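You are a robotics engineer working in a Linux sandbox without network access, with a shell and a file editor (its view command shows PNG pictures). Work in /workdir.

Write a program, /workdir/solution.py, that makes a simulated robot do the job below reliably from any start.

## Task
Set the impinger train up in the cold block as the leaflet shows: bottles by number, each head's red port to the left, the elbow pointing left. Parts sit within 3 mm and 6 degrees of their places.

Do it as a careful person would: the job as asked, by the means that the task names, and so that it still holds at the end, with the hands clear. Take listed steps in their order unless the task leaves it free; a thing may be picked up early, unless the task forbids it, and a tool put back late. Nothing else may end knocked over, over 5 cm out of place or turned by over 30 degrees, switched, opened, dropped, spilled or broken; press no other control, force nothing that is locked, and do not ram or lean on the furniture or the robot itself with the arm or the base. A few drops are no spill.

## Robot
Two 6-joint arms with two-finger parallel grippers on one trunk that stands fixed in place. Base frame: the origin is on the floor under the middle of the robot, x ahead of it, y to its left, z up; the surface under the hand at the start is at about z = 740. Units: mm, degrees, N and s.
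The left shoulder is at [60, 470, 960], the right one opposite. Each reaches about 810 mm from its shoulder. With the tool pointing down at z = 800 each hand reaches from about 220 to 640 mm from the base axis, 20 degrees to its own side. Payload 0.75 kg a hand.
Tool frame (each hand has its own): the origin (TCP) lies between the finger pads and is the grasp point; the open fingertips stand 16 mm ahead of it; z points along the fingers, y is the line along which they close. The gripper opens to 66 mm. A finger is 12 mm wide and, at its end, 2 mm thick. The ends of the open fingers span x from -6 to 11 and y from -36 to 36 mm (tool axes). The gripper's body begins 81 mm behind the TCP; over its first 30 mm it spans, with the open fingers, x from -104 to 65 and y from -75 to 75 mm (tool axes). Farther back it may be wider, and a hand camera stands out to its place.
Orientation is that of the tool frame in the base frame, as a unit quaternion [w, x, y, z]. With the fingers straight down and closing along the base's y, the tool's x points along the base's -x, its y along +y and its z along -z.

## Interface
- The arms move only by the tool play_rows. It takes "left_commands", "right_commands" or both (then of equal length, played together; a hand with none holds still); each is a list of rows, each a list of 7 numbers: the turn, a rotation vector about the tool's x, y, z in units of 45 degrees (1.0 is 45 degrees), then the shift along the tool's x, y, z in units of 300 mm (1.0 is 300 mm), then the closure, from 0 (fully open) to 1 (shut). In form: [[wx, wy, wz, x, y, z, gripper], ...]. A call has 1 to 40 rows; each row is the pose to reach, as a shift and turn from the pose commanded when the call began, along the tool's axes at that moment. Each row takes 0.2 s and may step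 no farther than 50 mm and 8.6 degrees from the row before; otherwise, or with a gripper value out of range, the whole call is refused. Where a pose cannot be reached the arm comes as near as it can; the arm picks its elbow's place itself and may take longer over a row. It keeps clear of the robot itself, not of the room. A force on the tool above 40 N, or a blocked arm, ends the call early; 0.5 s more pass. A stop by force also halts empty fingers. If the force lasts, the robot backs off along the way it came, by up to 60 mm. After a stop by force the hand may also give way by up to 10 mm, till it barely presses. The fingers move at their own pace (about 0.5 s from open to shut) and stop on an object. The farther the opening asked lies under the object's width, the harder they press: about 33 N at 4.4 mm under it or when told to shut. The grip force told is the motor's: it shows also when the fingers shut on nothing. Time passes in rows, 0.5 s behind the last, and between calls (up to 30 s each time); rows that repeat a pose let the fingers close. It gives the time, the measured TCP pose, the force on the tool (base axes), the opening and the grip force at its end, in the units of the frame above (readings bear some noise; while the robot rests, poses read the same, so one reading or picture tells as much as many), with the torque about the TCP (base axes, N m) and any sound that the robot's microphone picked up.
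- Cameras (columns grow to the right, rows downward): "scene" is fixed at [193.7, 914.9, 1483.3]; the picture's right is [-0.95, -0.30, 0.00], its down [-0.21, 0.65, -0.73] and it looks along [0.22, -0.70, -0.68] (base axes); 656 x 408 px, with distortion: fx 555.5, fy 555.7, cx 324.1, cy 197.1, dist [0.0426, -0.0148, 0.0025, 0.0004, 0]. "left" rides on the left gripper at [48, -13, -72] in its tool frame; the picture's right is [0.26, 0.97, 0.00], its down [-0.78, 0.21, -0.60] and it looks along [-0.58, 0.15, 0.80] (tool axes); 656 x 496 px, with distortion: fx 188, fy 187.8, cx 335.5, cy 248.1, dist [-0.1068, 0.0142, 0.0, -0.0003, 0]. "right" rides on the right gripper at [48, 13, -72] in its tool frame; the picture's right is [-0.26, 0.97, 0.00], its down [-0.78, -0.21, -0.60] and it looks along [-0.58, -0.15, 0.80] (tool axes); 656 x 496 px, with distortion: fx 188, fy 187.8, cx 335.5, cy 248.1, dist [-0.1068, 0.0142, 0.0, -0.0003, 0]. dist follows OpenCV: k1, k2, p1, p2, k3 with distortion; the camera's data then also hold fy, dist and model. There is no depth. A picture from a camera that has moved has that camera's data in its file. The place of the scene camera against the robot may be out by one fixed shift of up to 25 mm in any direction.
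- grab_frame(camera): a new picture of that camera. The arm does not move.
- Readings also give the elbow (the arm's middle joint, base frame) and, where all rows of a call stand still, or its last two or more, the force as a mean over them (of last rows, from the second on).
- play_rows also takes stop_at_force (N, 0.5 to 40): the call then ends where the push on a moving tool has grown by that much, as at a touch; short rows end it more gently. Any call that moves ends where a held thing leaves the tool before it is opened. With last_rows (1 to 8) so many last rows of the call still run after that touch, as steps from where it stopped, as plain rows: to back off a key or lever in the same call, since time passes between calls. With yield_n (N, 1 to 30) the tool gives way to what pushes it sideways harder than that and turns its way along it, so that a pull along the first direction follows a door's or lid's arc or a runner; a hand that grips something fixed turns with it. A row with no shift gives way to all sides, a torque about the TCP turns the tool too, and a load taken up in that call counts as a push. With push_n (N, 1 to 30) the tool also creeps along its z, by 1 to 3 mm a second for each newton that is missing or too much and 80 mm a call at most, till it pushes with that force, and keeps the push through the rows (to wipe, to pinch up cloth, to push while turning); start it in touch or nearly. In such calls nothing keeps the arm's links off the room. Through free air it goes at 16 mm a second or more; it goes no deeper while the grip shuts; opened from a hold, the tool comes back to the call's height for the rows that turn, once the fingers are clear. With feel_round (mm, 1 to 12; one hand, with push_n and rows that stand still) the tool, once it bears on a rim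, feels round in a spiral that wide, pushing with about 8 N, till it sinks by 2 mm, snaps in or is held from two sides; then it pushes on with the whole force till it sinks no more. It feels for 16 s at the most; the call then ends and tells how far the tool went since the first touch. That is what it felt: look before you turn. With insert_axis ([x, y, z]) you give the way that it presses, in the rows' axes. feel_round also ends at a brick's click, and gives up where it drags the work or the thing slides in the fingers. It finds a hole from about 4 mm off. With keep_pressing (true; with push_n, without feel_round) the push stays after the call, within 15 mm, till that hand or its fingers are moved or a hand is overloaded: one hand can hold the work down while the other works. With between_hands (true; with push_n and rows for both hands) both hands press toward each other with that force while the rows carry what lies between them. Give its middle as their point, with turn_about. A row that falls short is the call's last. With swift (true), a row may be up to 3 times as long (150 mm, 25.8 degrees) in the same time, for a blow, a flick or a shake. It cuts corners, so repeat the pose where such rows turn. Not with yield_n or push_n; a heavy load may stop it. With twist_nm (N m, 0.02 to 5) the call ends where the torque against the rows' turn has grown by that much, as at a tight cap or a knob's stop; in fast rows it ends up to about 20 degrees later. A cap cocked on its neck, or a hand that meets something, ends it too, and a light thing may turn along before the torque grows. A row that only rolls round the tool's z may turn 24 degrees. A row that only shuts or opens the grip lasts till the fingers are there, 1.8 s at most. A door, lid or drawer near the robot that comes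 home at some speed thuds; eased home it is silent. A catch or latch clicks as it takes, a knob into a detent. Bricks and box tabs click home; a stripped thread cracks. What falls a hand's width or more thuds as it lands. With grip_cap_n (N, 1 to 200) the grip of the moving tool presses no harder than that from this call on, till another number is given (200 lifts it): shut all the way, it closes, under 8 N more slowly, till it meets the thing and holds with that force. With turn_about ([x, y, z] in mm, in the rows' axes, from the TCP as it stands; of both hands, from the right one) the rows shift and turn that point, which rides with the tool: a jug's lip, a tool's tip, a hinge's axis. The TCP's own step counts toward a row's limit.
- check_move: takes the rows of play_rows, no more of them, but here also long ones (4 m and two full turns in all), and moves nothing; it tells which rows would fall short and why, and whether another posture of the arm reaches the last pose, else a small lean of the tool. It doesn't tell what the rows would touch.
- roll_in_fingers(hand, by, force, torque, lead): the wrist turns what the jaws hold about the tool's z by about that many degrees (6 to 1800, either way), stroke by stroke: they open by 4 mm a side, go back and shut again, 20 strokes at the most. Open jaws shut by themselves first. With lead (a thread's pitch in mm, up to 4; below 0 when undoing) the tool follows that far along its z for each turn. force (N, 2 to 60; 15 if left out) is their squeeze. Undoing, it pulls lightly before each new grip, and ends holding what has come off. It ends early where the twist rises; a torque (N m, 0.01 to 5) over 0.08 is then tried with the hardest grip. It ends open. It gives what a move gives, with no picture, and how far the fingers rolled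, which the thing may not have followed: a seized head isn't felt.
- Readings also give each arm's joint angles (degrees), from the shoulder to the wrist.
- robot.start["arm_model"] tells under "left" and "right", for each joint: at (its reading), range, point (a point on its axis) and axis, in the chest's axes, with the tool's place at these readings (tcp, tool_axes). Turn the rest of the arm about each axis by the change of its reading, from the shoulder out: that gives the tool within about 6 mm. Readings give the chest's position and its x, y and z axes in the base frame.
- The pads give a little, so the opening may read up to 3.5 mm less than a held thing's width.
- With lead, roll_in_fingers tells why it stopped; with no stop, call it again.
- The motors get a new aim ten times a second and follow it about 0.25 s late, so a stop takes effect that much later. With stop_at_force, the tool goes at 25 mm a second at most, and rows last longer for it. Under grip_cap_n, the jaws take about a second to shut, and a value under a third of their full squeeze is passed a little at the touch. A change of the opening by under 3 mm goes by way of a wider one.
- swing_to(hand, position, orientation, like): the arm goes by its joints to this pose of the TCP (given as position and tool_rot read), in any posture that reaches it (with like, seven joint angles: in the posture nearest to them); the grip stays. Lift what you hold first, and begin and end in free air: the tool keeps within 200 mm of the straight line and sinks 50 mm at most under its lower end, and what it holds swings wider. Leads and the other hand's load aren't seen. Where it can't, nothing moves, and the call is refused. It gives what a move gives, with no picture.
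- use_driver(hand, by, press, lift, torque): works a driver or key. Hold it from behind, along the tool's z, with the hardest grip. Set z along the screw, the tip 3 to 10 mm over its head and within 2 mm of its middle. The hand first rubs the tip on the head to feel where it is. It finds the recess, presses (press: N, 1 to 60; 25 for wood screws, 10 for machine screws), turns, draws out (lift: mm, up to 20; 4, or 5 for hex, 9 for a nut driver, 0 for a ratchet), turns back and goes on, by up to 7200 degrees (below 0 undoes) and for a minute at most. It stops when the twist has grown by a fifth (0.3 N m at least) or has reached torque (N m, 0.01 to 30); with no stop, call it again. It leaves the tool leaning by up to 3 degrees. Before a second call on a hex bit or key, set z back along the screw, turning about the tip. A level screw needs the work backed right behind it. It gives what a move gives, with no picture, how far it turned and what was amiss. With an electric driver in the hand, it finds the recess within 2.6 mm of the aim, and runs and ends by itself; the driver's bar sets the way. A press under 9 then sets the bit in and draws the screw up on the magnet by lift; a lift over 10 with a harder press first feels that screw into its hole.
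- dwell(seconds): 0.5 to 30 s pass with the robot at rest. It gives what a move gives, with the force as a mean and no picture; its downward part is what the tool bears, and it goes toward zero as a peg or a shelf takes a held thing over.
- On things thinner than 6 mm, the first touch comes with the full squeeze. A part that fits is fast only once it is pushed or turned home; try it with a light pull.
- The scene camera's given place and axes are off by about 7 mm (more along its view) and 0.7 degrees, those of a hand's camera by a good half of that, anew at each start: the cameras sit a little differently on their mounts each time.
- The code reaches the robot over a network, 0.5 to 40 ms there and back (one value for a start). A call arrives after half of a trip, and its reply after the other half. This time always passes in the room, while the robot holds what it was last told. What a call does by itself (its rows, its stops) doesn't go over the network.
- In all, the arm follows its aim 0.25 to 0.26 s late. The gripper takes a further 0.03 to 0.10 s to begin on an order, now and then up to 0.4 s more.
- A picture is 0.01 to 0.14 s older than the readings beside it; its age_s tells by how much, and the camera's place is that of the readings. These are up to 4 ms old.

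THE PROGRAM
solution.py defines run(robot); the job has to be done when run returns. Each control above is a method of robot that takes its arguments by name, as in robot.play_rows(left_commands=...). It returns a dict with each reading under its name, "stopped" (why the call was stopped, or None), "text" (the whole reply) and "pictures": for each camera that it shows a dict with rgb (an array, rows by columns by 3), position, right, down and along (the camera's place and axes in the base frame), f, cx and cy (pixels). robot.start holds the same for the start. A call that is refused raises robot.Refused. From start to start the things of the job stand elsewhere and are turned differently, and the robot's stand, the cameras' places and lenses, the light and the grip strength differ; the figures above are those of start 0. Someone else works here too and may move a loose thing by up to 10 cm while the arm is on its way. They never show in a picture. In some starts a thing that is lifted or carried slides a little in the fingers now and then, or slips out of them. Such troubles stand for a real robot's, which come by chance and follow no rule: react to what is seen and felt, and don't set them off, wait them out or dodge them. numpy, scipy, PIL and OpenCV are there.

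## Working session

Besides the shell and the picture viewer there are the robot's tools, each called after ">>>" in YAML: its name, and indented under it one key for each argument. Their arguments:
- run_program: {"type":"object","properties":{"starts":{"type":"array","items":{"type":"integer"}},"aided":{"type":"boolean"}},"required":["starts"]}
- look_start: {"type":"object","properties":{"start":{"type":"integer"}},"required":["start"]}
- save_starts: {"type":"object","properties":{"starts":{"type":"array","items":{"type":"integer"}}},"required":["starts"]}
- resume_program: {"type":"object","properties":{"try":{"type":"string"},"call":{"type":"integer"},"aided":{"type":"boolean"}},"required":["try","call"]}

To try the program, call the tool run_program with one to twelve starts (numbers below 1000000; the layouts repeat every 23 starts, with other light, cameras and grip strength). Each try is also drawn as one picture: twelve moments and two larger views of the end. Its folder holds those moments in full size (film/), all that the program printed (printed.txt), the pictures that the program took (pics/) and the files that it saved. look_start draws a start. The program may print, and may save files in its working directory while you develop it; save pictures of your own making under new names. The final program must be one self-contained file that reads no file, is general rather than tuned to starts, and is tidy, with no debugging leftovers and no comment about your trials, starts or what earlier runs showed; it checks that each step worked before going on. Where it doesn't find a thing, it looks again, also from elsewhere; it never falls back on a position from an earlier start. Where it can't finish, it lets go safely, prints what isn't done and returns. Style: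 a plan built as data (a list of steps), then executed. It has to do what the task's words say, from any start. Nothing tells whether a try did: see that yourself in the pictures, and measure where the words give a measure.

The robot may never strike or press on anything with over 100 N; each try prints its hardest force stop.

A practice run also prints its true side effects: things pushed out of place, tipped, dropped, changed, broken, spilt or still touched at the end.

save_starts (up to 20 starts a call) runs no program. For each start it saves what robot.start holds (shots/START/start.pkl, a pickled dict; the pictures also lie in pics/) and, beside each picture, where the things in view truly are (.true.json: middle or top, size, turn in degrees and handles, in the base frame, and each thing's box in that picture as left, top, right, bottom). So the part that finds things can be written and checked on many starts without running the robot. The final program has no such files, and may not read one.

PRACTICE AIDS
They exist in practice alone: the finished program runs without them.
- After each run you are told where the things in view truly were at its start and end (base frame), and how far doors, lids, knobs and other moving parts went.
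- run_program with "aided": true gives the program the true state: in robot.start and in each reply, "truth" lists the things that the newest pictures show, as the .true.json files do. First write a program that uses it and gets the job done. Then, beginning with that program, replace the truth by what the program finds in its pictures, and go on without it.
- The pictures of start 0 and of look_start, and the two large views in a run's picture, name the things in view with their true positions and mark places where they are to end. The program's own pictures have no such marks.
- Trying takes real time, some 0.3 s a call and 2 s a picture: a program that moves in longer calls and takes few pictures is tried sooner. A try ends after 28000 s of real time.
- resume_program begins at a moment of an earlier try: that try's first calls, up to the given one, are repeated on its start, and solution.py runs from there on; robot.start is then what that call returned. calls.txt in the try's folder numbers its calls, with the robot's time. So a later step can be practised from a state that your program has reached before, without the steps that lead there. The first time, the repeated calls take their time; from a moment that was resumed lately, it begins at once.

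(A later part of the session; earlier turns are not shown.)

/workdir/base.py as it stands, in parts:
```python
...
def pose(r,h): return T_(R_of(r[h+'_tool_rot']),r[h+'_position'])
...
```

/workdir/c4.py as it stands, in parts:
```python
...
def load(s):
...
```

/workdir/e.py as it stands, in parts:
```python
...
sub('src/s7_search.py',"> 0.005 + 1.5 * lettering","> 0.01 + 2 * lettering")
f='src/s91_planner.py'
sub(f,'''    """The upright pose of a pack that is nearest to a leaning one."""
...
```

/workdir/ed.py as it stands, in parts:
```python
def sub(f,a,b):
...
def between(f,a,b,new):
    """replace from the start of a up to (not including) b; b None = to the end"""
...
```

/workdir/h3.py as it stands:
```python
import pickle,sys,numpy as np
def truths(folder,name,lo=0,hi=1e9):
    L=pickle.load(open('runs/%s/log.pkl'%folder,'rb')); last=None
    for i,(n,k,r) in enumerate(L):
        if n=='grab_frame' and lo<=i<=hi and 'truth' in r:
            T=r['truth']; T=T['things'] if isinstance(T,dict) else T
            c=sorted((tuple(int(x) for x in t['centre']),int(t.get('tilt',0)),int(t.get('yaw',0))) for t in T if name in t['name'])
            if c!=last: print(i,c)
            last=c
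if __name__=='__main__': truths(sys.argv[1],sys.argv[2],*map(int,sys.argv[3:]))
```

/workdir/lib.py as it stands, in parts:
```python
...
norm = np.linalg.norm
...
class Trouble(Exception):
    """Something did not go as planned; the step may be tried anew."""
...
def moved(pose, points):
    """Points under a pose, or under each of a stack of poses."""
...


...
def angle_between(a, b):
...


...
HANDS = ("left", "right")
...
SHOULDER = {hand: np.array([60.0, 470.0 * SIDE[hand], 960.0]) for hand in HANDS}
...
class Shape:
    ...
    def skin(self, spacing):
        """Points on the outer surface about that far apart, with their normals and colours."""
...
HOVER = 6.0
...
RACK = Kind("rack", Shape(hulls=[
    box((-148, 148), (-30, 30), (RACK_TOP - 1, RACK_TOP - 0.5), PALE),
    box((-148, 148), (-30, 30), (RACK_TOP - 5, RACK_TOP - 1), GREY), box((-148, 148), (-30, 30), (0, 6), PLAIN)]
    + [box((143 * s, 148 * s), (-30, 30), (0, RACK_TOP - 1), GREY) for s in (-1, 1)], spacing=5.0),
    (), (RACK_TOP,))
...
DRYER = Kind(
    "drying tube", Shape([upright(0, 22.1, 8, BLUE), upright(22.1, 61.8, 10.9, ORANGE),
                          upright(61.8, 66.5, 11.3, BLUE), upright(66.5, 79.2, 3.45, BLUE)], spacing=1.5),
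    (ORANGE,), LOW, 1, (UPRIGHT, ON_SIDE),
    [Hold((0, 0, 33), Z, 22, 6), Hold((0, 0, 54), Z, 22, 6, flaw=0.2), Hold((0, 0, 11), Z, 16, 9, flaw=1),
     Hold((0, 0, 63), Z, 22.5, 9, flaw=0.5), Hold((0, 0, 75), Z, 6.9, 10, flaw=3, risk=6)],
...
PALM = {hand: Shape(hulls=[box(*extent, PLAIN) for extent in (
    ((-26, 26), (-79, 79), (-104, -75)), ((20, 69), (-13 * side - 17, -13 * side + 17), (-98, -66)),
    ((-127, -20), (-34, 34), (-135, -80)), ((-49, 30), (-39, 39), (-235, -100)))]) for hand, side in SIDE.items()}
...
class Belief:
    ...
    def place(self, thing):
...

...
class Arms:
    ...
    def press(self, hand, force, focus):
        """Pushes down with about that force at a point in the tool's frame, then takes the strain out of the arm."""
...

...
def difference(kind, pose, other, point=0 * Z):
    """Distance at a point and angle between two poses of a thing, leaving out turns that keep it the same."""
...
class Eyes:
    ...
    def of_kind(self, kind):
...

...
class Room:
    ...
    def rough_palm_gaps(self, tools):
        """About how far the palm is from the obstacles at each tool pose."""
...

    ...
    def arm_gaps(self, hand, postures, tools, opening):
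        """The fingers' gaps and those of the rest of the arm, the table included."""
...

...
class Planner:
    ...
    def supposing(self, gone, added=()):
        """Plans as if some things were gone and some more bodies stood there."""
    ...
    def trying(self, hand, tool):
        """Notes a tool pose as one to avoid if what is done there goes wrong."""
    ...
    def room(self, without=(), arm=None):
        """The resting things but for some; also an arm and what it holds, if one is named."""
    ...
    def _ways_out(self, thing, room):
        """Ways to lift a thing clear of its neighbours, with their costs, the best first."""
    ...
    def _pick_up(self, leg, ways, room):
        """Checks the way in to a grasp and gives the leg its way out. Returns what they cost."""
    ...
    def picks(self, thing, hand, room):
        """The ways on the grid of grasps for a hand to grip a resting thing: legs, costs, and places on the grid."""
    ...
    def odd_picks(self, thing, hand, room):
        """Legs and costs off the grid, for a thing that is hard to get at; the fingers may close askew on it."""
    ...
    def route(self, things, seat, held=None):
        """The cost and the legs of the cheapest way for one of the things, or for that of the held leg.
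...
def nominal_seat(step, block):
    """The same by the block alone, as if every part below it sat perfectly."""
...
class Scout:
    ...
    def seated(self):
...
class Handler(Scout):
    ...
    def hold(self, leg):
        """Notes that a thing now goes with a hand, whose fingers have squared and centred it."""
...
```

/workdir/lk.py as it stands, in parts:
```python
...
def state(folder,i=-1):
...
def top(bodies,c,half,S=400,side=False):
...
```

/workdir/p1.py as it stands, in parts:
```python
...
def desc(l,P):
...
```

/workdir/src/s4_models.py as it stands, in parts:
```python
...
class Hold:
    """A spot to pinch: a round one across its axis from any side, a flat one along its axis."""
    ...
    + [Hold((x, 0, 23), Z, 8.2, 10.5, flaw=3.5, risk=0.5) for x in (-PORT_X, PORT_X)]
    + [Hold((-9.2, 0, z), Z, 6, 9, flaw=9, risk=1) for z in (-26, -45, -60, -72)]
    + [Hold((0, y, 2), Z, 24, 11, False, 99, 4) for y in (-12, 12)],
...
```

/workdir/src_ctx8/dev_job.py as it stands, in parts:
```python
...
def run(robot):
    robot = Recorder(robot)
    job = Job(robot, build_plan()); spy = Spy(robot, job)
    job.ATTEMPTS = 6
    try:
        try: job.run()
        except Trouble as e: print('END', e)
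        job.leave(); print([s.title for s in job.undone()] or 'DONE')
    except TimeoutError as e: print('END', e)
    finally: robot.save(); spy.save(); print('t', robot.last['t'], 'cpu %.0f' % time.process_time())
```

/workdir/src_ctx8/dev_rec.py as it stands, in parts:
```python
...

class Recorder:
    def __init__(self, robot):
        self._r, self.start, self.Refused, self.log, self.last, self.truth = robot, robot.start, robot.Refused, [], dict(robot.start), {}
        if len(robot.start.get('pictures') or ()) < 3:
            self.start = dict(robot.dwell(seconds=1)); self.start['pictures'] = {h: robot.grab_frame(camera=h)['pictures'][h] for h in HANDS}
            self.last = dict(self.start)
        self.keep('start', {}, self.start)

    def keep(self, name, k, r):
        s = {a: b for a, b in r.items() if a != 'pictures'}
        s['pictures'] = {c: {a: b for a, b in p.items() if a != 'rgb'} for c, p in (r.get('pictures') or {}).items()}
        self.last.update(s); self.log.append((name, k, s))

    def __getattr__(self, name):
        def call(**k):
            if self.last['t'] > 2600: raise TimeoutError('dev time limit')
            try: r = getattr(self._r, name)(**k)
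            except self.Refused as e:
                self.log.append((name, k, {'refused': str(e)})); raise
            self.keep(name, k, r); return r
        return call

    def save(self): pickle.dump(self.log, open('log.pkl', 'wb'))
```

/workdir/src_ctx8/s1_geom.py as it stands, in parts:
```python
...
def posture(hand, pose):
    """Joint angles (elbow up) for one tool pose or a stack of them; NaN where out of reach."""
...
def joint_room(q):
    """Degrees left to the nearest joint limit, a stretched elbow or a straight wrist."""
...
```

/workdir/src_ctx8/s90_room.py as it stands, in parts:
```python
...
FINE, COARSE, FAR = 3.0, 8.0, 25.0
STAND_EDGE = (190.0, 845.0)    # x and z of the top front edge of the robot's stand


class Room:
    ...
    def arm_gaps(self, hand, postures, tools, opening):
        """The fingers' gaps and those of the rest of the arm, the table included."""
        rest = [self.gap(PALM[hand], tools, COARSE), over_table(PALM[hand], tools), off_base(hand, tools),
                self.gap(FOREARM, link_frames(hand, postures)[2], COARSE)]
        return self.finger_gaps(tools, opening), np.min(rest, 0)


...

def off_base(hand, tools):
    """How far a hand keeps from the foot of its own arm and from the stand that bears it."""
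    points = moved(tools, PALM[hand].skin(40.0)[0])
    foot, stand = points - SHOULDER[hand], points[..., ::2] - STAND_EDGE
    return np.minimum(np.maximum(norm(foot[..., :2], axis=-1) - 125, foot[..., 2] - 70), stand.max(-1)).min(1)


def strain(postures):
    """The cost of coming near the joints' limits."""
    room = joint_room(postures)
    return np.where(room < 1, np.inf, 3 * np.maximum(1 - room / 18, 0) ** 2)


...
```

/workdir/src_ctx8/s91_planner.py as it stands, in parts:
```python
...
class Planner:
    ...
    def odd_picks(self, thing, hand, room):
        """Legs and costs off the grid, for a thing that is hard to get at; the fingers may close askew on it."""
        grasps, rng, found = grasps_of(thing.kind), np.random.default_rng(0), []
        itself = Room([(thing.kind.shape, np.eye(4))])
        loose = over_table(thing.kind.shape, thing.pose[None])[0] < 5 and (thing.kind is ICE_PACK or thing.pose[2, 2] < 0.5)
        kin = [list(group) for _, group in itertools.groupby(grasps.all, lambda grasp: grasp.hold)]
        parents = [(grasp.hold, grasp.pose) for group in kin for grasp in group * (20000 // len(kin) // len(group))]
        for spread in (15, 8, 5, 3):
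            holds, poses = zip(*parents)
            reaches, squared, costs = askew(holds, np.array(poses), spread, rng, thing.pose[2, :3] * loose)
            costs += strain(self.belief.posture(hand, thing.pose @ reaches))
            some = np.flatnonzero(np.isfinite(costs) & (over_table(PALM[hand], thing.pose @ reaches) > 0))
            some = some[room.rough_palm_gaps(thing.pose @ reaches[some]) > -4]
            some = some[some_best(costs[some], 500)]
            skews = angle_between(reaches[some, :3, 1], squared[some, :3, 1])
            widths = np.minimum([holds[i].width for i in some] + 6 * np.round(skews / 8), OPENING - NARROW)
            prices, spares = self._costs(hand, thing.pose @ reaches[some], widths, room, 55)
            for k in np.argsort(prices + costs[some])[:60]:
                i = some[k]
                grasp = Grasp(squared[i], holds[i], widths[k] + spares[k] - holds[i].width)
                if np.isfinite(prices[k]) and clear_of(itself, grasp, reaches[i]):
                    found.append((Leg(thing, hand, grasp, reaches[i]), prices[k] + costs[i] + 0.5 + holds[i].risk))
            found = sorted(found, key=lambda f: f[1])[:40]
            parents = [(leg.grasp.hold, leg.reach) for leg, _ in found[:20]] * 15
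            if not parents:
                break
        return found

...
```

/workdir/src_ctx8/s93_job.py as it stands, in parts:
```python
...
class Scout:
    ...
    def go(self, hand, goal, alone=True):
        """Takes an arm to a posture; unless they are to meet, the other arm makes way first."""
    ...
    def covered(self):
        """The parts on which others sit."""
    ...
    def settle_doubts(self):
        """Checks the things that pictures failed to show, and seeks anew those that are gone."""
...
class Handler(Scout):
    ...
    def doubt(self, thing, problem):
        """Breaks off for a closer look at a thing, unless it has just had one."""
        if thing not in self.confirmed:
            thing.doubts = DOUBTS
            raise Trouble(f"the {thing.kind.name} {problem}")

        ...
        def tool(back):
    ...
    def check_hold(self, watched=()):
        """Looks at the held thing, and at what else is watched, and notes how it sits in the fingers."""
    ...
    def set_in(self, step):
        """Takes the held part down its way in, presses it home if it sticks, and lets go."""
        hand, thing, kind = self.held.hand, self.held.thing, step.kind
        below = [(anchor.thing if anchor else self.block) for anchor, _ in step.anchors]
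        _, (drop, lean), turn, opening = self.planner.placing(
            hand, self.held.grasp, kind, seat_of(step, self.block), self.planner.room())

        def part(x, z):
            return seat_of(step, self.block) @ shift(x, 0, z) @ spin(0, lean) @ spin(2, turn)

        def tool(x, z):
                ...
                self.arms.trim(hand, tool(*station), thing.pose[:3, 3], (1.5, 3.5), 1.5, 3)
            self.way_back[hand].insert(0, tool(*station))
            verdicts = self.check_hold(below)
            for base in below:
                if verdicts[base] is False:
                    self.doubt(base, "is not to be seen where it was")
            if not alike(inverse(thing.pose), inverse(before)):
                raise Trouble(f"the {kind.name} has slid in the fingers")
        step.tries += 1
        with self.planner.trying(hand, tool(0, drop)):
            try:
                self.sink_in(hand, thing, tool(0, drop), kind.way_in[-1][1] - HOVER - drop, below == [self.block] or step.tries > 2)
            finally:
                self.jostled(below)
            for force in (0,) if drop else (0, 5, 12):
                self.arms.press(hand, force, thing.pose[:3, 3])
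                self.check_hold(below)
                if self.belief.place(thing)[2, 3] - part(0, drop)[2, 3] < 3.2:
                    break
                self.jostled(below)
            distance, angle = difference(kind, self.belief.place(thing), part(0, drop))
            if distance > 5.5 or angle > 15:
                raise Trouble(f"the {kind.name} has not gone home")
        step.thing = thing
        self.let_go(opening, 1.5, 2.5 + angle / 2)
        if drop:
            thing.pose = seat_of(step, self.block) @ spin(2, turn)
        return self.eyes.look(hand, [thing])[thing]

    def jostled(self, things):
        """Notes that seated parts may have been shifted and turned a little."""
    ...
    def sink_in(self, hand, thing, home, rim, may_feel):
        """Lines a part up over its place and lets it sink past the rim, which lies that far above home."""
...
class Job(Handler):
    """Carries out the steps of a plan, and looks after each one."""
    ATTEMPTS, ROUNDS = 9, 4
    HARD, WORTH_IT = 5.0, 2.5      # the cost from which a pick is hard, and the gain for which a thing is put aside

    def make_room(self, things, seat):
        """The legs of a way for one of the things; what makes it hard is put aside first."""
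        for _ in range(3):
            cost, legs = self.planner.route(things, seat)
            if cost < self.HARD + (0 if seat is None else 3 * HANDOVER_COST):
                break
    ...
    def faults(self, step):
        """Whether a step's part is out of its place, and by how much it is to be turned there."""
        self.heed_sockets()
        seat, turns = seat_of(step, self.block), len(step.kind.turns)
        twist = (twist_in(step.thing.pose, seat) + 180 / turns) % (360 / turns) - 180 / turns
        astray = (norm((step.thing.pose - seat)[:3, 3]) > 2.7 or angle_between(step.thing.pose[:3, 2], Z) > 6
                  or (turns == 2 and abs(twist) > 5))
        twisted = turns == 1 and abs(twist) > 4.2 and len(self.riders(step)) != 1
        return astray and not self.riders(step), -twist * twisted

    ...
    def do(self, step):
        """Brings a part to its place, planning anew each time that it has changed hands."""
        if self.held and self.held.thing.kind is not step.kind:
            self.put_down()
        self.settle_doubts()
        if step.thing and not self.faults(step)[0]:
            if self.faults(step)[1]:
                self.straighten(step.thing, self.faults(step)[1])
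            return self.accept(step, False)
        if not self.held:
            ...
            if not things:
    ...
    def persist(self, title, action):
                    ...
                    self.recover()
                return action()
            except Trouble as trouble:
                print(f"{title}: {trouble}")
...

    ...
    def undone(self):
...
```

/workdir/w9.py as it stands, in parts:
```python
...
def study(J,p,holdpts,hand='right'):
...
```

View /workdir/v/a.png

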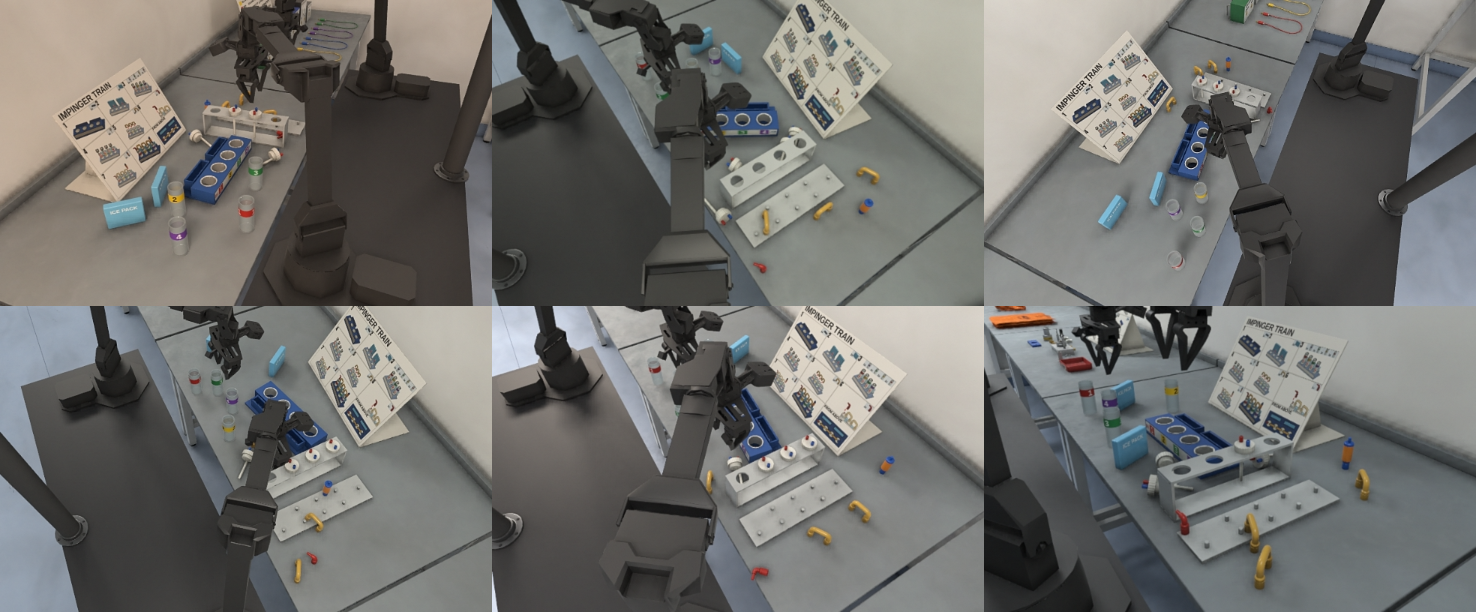

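```bash
cd /workdir && export OMP_NUM_THREADS=1 && python - <<'EOF'
from ed import *
sub('src/s90_room.py','''STAND_EDGE = (190.0, 845.0)    # x and z of the top front edge of the robot's stand
''','''STAND_EDGE = (190.0, 845.0)    # x and z of the top front edge of the robot's stand
BENCH, CLUTTER_TOP = (-690.0, 800.0), 940.0    # the ys beyond which other people's things stand, and up to what height
''')
between('src/s90_room.py','def off_base(','def strain(','''def off_bounds(hand, tools):
    """How far a hand keeps from the foot of its own arm, from the stand that bears it and from the next benches."""
    points = moved(tools, np.vstack([PALM[hand].skin(40.0)[0], 16 * Z]))
    foot, stand, (_, y, z) = points - SHOULDER[hand], points[..., ::2] - STAND_EDGE, np.moveaxis(points, -1, 0)
    return np.min([np.maximum(norm(foot[..., :2], axis=-1) - 125, foot[..., 2] - 70), stand.max(-1),
                   np.maximum(np.minimum(y - BENCH[0], BENCH[1] - y), z - CLUTTER_TOP)], (0, 2))


''')
sub('src/s90_room.py','off_base(hand, tools)','off_bounds(hand, tools)')
f='src/s93_job.py'
sub(f,'''        """Breaks off for a closer look at a thing, unless it has just had one."""
        if thing not in self.confirmed:''','''        """Breaks off for a closer look at a thing, unless it has just had one or others hide it."""
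        if thing not in (*self.confirmed, *self.covered()):''')
between(f,'        step.tries += 1\n','        step.thing = thing\n        self.let_go','''        step.tries += 1
        home, rim = part(0, drop), kind.way_in[-1][1] - HOVER - drop
        with self.planner.trying(hand, tool(0, drop)):
            try:
                self.sink_in(hand, thing, tool(0, drop), rim, below == [self.block] or step.tries > 2)
            finally:
                self.jostled(below)
            self.arms.press(hand, 4 * (step.tries > 2 and not drop), thing.pose[:3, 3])
            self.check_hold(below)
            angle = difference(kind, self.belief.place(thing), home)[1]
            if (self.belief.place(thing) - home)[2, 3] > max(rim - 3, 6) or angle > 25:
                raise Trouble(f"the {kind.name} has caught on the rim")
''')
sub(f,'"""Takes the held part down its way in, presses it home if it sticks, and lets go."""','"""Takes the held part down its way in and lets go; on later tries it is pressed a little."""')
sub(f,'''        astray = (norm((step.thing.pose - seat)[:3, 3]) > 2.7 or angle_between(step.thing.pose[:3, 2], Z) > 6
                  or (turns == 2 and abs(twist) > 5))
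''','''        distance = min(norm((step.thing.pose - place)[:3, 3]) for place in (seat, nominal_seat(step, self.block)))
        astray = distance > 2.7 or angle_between(step.thing.pose[:3, 2], Z) > 6 or (turns == 2 and abs(twist) > 5)
''')
sub(f,'''        self.settle_doubts()
        if step.thing and not self.faults(step)[0]:''','''        self.settle_doubts()
        if step is not self.undone()[0]:
            return None
        if step.thing and not self.faults(step)[0]:''')
EOF
python build.py; cat > w13.py <<'EOF'
from p1 import *
J,(things,seat,held)=state('029_start10'); t=time.time(); print(things[0].pose.round(2))
c,legs=J.planner.route(things,seat); print(c,[desc(l,things[0].pose) for l in legs],time.time()-t)
J,(things,seat,held)=state('029_start9'); print([t.kind.name for t in things])
S=pickle.load(open('runs/029_start9/states.pkl','rb'))
for st in S:
    if st['things'][st['args'][0][0]][0]=='drying tube' and not st['held']:
        J,(things,seat,held)=state('029_start9',st['i']); c,legs=J.planner.route(things,seat); print(st['i'],things[0].pose[:3,3].round(),c,[desc(l,things[0].pose) for l in legs]); break
EOF
python w13.py
```

```text
[[  0.32  -0.25   0.91 646.97]
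 [  0.93  -0.06  -0.35 -59.18]
 [  0.14   0.97   0.21 761.67]
 [  0.     0.     0.     1.  ]]
inf [] 3.1370339393615723
['drying tube']
547 [ 695. -209.  741.] 4.444995460975577 ['R h3 w36 p30']
```

```bash
cd /workdir && export OMP_NUM_THREADS=1 && cat > w13.py <<'EOF'
from p1 import *
J,(things,seat,held)=state('029_start10'); P=J.planner; p=things[0]; room=P.room([p])
ways=P._ways_out(p,room); print([(round(float(c),1),w[-1].round()) for c,w in ways])
for h in HANDS:
    a=P.picks(p,h,room); b=P.odd_picks(p,h,room)
    print(h,len(a),[(round(c,1),l.grasp.hold.point,P._pick_up(l,ways,room)) for l,c,_ in sorted(a,key=lambda x:x[1])[:4]],len(b),[(round(c,1),l.grasp.hold.point,P._pick_up(l,ways,room)) for l,c in b[:4]])
im=top([(t.kind.shape,t.pose) for t in J.belief.things],(560,-60),230,500); cv2.imwrite('v/a.png',im)
EOF
python w13.py
```

```text
[(0.4, array([ 0.,  0., 55.]))]
left 0 [] 0 []
right 0 [] 0 []
```

View /workdir/v/a.png

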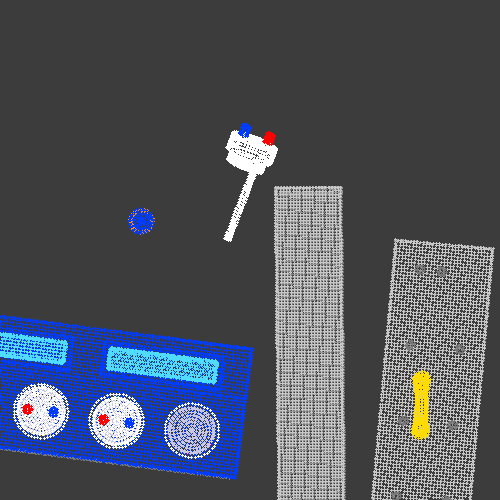

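```bash
cd /workdir && export OMP_NUM_THREADS=1 && cat > w13.py <<'EOF'
from p1 import *
J,(things,seat,held)=state('029_start10'); P=J.planner; p=things[0]; D=J.eyes.of_kind(DRYER); R=J.eyes.of_kind(RACK)
for name,gone in (('dryer',D),('train',J.seated()),('train+dryer',J.seated()+D),('rack',R),('all',J.seated()+D+R)):
    with P.supposing(gone):
        c,legs=P.route(things,None); print(name,round(c,1),[(desc(l,p.pose),l.grasp.hold.point) for l in legs])
EOF
python w13.py; python h3.py 029_start10 head 0 40; python h3.py 029_start10 drying 0 400
```

```text
dryer inf []
train inf []
train+dryer inf []
rack 3.7 [('R h4 w20 p40', (-9.2, 0, -26))]
all 3.7 [('R h4 w20 p40', (-9.2, 0, -26))]
4 [((363, -118, 804), 0, -89), ((437, -118, 804), 0, -89), ((511, -117, 804), 0, -89), ((626, -52, 756), 79, 70)]
4 [((590, 37, 780), 0, -119)]
```

```bash
cd /workdir && export OMP_NUM_THREADS=1 && sed -i '/^HEAD.holds=/d; /^J,(things/d' w9.py && cat > w13.py <<'EOF'
from w9 import *
J,(things,seat,held)=state('029_start10'); P=J.planner
with P.supposing(J.seated()+J.eyes.of_kind(DRYER)):
  for h in HANDS: print(h); study(J,things[0],[(-9.2,0,-45),(-9.2,0,-60),(-9.2,0,-72),(0,0,10)],h)
EOF
python w13.py
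```

```text
left
(-9.2, 0, -45) none
(-9.2, 0, -60) none
(-9.2, 0, -72) f 0 r 1 room 1 [43. 69. 46.  6. 15.  7.] z [ 0.54 -0.54 -0.65] x [-0.58  0.32 -0.75] skew 1.2 [np.float64(13.0), np.float64(1.0), np.float64(25.0), np.float64(19.0)]
(-9.2, 0, -72) f 1 r -0 room 1 [42. 69. 47. 24. 14. -0.] z [ 0.5  -0.59 -0.63] x [-0.69  0.17 -0.7 ] skew 0.8 [np.float64(19.0), np.float64(-0.0), np.float64(25.0), np.float64(25.0)]
(0, 0, 10) none
right
(-9.2, 0, -45) f 6 r -7 room 3 [ 49.  67.  52. -68.  41. 107.] z [ 0.81 -0.03 -0.58] x [-0.56  0.24 -0.79] skew 1.0 [np.float64(-6.0), np.float64(12.0), np.float64(-7.0), np.float64(-7.0)]
(-9.2, 0, -45) f 7 r -7 room 2 [ 49.  68.  49. -64.  43. 108.] z [ 0.79 -0.05 -0.61] x [-0.56  0.34 -0.76] skew 0.5 [np.float64(-5.0), np.float64(12.0), np.float64(-7.0), np.float64(-6.0)]
(-9.2, 0, -60) f 1 r -3 room 3 [ 50.  67.  51. -63.  43.  99.] z [ 0.78 -0.04 -0.62] x [-0.61  0.17 -0.77] skew 1.2 [np.float64(-3.0), np.float64(1.0), np.float64(0.0), np.float64(-0.0)]
(-9.2, 0, -60) f 3 r -4 room 2 [ 50.  68.  49. -63.  46. 114.] z [ 0.79 -0.08 -0.61] x [-0.53  0.42 -0.74] skew 0.4 [np.float64(1.0), np.float64(3.0), np.float64(-4.0), np.float64(-2.0)]
(-9.2, 0, -72) f 1 r -2 room 4 [ 50.  66.  53. -62.  42. 107.] z [ 0.77 -0.03 -0.64] x [-0.6   0.3  -0.74] skew 0.7 [np.float64(-2.0), np.float64(-2.0), np.float64(-2.0), np.float64(-1.0)]
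(-9.2, 0, -72) f 1 r -3 room 1 [ 52.  69.  49. -65.  47. 118.] z [ 0.8  -0.09 -0.6 ] x [-0.5   0.45 -0.74] skew 0.5 [np.float64(6.0), np.float64(-2.0), np.float64(-3.0), np.float64(-1.0)]
(0, 0, 10) f -12 r -14 room 5 [ 36.  65.  50. -18.  19.  84.] z [ 0.64  0.34 -0.69] x [-0.69  0.65 -0.32] skew 1.7 [np.float64(-14.0), np.float64(-2.0), np.float64(-11.0), np.float64(-14.0)]
(0, 0, 10) f -14 r -14 room 5 [34. 65. 48. -1. 20. 47.] z [ 0.58  0.39 -0.71] x [-0.81  0.34 -0.48] skew 0.9 [np.float64(-14.0), np.float64(-7.0), np.float64(-5.0), np.float64(-11.0)]
```

```bash
cd /workdir && export OMP_NUM_THREADS=1 && python - <<'EOF'
from ed import *
f='src/s91_planner.py'
sub(f,"""        for spread in (15, 8, 5, 3):
            holds, poses = zip(*parents)""","""        for spread in (15, 8, 5, 3, 2):
            holds, poses = zip(*parents)""")
sub(f,"""            some = some[room.rough_palm_gaps(thing.pose @ reaches[some]) > -4]
""","""            gaps = room.rough_palm_gaps(thing.pose @ reaches[some])
            some, roomiest = some[gaps > -4], some[np.argsort(3 * costs[some] - gaps)[:60]]
""")
sub(f,"""            parents = [(leg.grasp.hold, leg.reach) for leg, _ in found[:20]] * 15
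""","""            parents = [(leg.grasp.hold, leg.reach) for leg, _ in found[:20]] * 15 or [(holds[i], reaches[i]) for i in roomiest] * 80
""")
EOF
python build.py; cat > w13.py <<'EOF'
from p1 import *
J,(things,seat,held)=state('029_start10'); P=J.planner; p=things[0]; D=J.eyes.of_kind(DRYER); R=J.eyes.of_kind(RACK)
for name,gone in (('none',[]),('dryer',D),('train+dryer',J.seated()+D)):
    with P.supposing(gone):
        t=time.time(); c,legs=P.route(things,seat); print(name,round(c,1),[(desc(l,p.pose),l.grasp.hold.point) for l in legs],time.time()-t)
        if legs:
            l=legs[0]; T=p.pose@l.reach; q=J.belief.posture(l.hand,T); print(q.round(),joint_room(q),P.room([p]).arm_gaps(l.hand,q[None],T[None],l.grasp.opening))
EOF
python w13.py; grep -n "LIMIT\|def joint_room" -A2 src/s1_geom.py | head -20
```

```text
none 33.3 [('L h7 w20 p50 sk0', (-9.2, 0, -72)), ('R h0 w58', (0, 0, 10))] 4.112136125564575
[ 45.  69.  46. -22.  16.  50.] 1.3864578956519154 (array([1.66]), array([-2.76]))
dryer 36.4 [('L h7 w19 p53 sk4', (-9.2, 0, -72)), ('R h0 w58', (0, 0, 10))] 1.8815572261810303
[ 40.  68.  50.  58.  12. -27.] 1.8864232847273286 (array([0.24]), array([-0.48]))
train+dryer 28.7 [('L h7 w19 p52 sk9', (-9.2, 0, -72)), ('R h0 w58', (0, 0, 10))] 1.2821378707885742
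[ 46.  69.  45. -21.  18.  59.] 1.0512283943196934 (array([0.73]), array([-3.87]))
165:def joint_room(q):
166-    """Degrees left to the nearest joint limit, a stretched elbow or a straight wrist."""
167-    spare = np.array([0, 0, 19, 0, 8, 0])
```

```bash
cd /workdir && export OMP_NUM_THREADS=1 && python - <<'EOF'
from ed import *
f='src/s93_job.py'
sub(f,"ATTEMPTS, ROUNDS = 9, 4","ATTEMPTS, ROUNDS = 12, 4")
sub(f,"""                return action()
            except Trouble as trouble:""","""                return action()
            except Exception as trouble:""")
sub('src/dev_rec.py',"raise TimeoutError('dev time limit')","raise DevEnd('dev time limit')")
sub('src/dev_rec.py',"class Recorder:","class DevEnd(BaseException): pass\n\n\nclass Recorder:")
sub('src/dev_job.py',"except TimeoutError as e","except DevEnd as e")
sub('src/dev_job.py',"job.ATTEMPTS = 6","job.ATTEMPTS = 8")
sub('src/dev_job.py',"""                raise
            if post""","""                raise
            except Exception:
                if name in ('do', 'recover', 'inspect', 'survey', 'search'): import traceback; print(traceback.format_exc()[-700:])
                raise
            if post""")
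EOF
grep -n TimeoutError src/*.py; python build.py; cat all1.sh; python build.py src/dev_rec.py src/dev_job.py; (python p1.py 0 2 4 5 7 8 > v/p1a.txt &  python p1.py 9 13 14 15 19 22 > v/p1b.txt; wait); cat v/p1a.txt v/p1b.txt | cut -c1-330
```

```text
src/dev_x1.py:57:    except (Trouble, TimeoutError) as e: print('END', e)
src/dev_x2.py:14:    except TimeoutError as e: print('END', e)
export OMP_NUM_THREADS=1
(python c1.py runs/011_start{0,2,4,5,7,8} > /tmp/a.txt 2>&1 & python c1.py runs/011_start{9,13,14,15,19,22} > /tmp/b.txt 2>&1; wait); cat /tmp/a.txt /tmp/b.txt | cut -c1-420
0 50s (head [580.  78.] ->[370. 560.] h2) head:9.2[R h2 w22 p20>L h0 w58] head:6.7[L h5 w20 p7>R h0 w58] brid:6.5[R h5 w29 p30>L h0 w26] brid:6.8[R h3 w26 p15>L h0 w26] brid:7.1[R h4 w26 p18>L h0 w26] elbo:10.0[R h0 w29 p31>L h2 w21]
2 59s head:6.8[L h4 w20 p35>R h0 w58] elbo:14.5[R h0 w22 p27 sk1>L h1 w24 out3]
4 48s (head [624. -87.] ->[ 450. -560.] h2) head:6.5[R h5 w20 p24>L h0 w58 out3] head:7.3[L h4 w20 p36>R h0 w58] brid:9.6[R h6 w29 p17>L h0 w26 out3] elbo:10.1[R h0 w29 p16>L h2 w21] dryi:7.8[R h3 w36 p46]
5 23s head:9.2[R h3 w22 p24>L h0 w58] elbo:9.6[R h0 w29 p30>L h2 w21]
7 50s head:10.0[L h5 w20 p23>R h0 w58 out3] elbo:14.5[R h0 w29 p10>L h1 w24]
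8 43s ice :7.6[L h11 w34 p30] bott:6.4[L h0 w56 p45] head:9.1[R h3 w22 p49>L h0 w58] brid:10.1[R h0 w32 p41 sk9] elbo:11.8[R h0 w29 p45>L h2 w21]
9 43s ice :6.8[L h5 w34 p45] bott:7.2[L h2 w56 p60>R h0 w56] head:8.2[L h4 w20 p44>R h0 w58] elbo:12.0[R h0 w22 p27>L h1 w24]
13 36s head:7.2[R h0 w58 p38>L h0 w58] head:7.5[R h2 w22 p74>L h0 w58] head:7.7[R h2 w22 p29>L h0 w58] head:8.0[R h2 w22 p30>L h0 w58] brid:6.2[R h5 w29 p30>L h0 w26] brid:6.4[R h3 w26 p38>L h2 w26]
14 62s ice :12.9[R h10 w52 p47 sk24>L h11 w34>R h5 w34] bott:7.2[L h2 w56 p58>R h0 w56] head:8.8[R h3 w22 p35>L h0 w58] head:15.7[R h6 w20 p34>L h0 w58>R h0 w58] brid:6.3[R h0 w26 p64] elbo:7.9[R h2 w21 p47] dryi:8.5[R h0 w36 p25>L h3 w36]
15 42s ice :6.8[L h3 w34 p30] head:7.5[R h3 w22 p21>L h0 w58 out3] elbo:7.2[R h0 w29 p7>L h1 w24]
19 45s (head [ 600. -206.] ->[ 530. -560.] h2) bott:10.9[L h2 w56 p60>R h0 w56] head:6.0[R h5 w20 p8>L h0 w58] head:7.8[R h3 w22 p49>L h0 w58] head:9.7[L h2 w22 p41>R h0 w58] elbo:10.4[R h1 w24 p28>L h2 w21]
22 59s ice :6.7[L h11 w34 p45>R h1 w34] bott:8.4[L h0 w56 p45] head:7.8[R h5 w20 p16>L h0 w58] head:16.9[R h7 w20 p22 sk3>L h0 w58>R h0 w58] elbo:11.5[R h1 w24 p18>L h2 w21]
```

```bash
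cd /workdir && python - <<'EOF'
from ed import *
sub('src/s4_models.py',"[Hold((-9.2, 0, z), Z, 6, 9, flaw=9, risk=1) for z in (-26, -45, -60, -72)]","[Hold((-9.2, 0, z), Z, 6, 9, flaw=9, risk=risk) for z, risk in ((-26, 1), (-45, 1), (-60, 2), (-72, 3))]")
EOF
sed -i 's/(Trouble, TimeoutError)/(Trouble, DevEnd)/; s/except TimeoutError/except DevEnd/' src/dev_x?.py; python build.py; python build.py src/dev_rec.py src/dev_job.py
```

```text
(no output)
```

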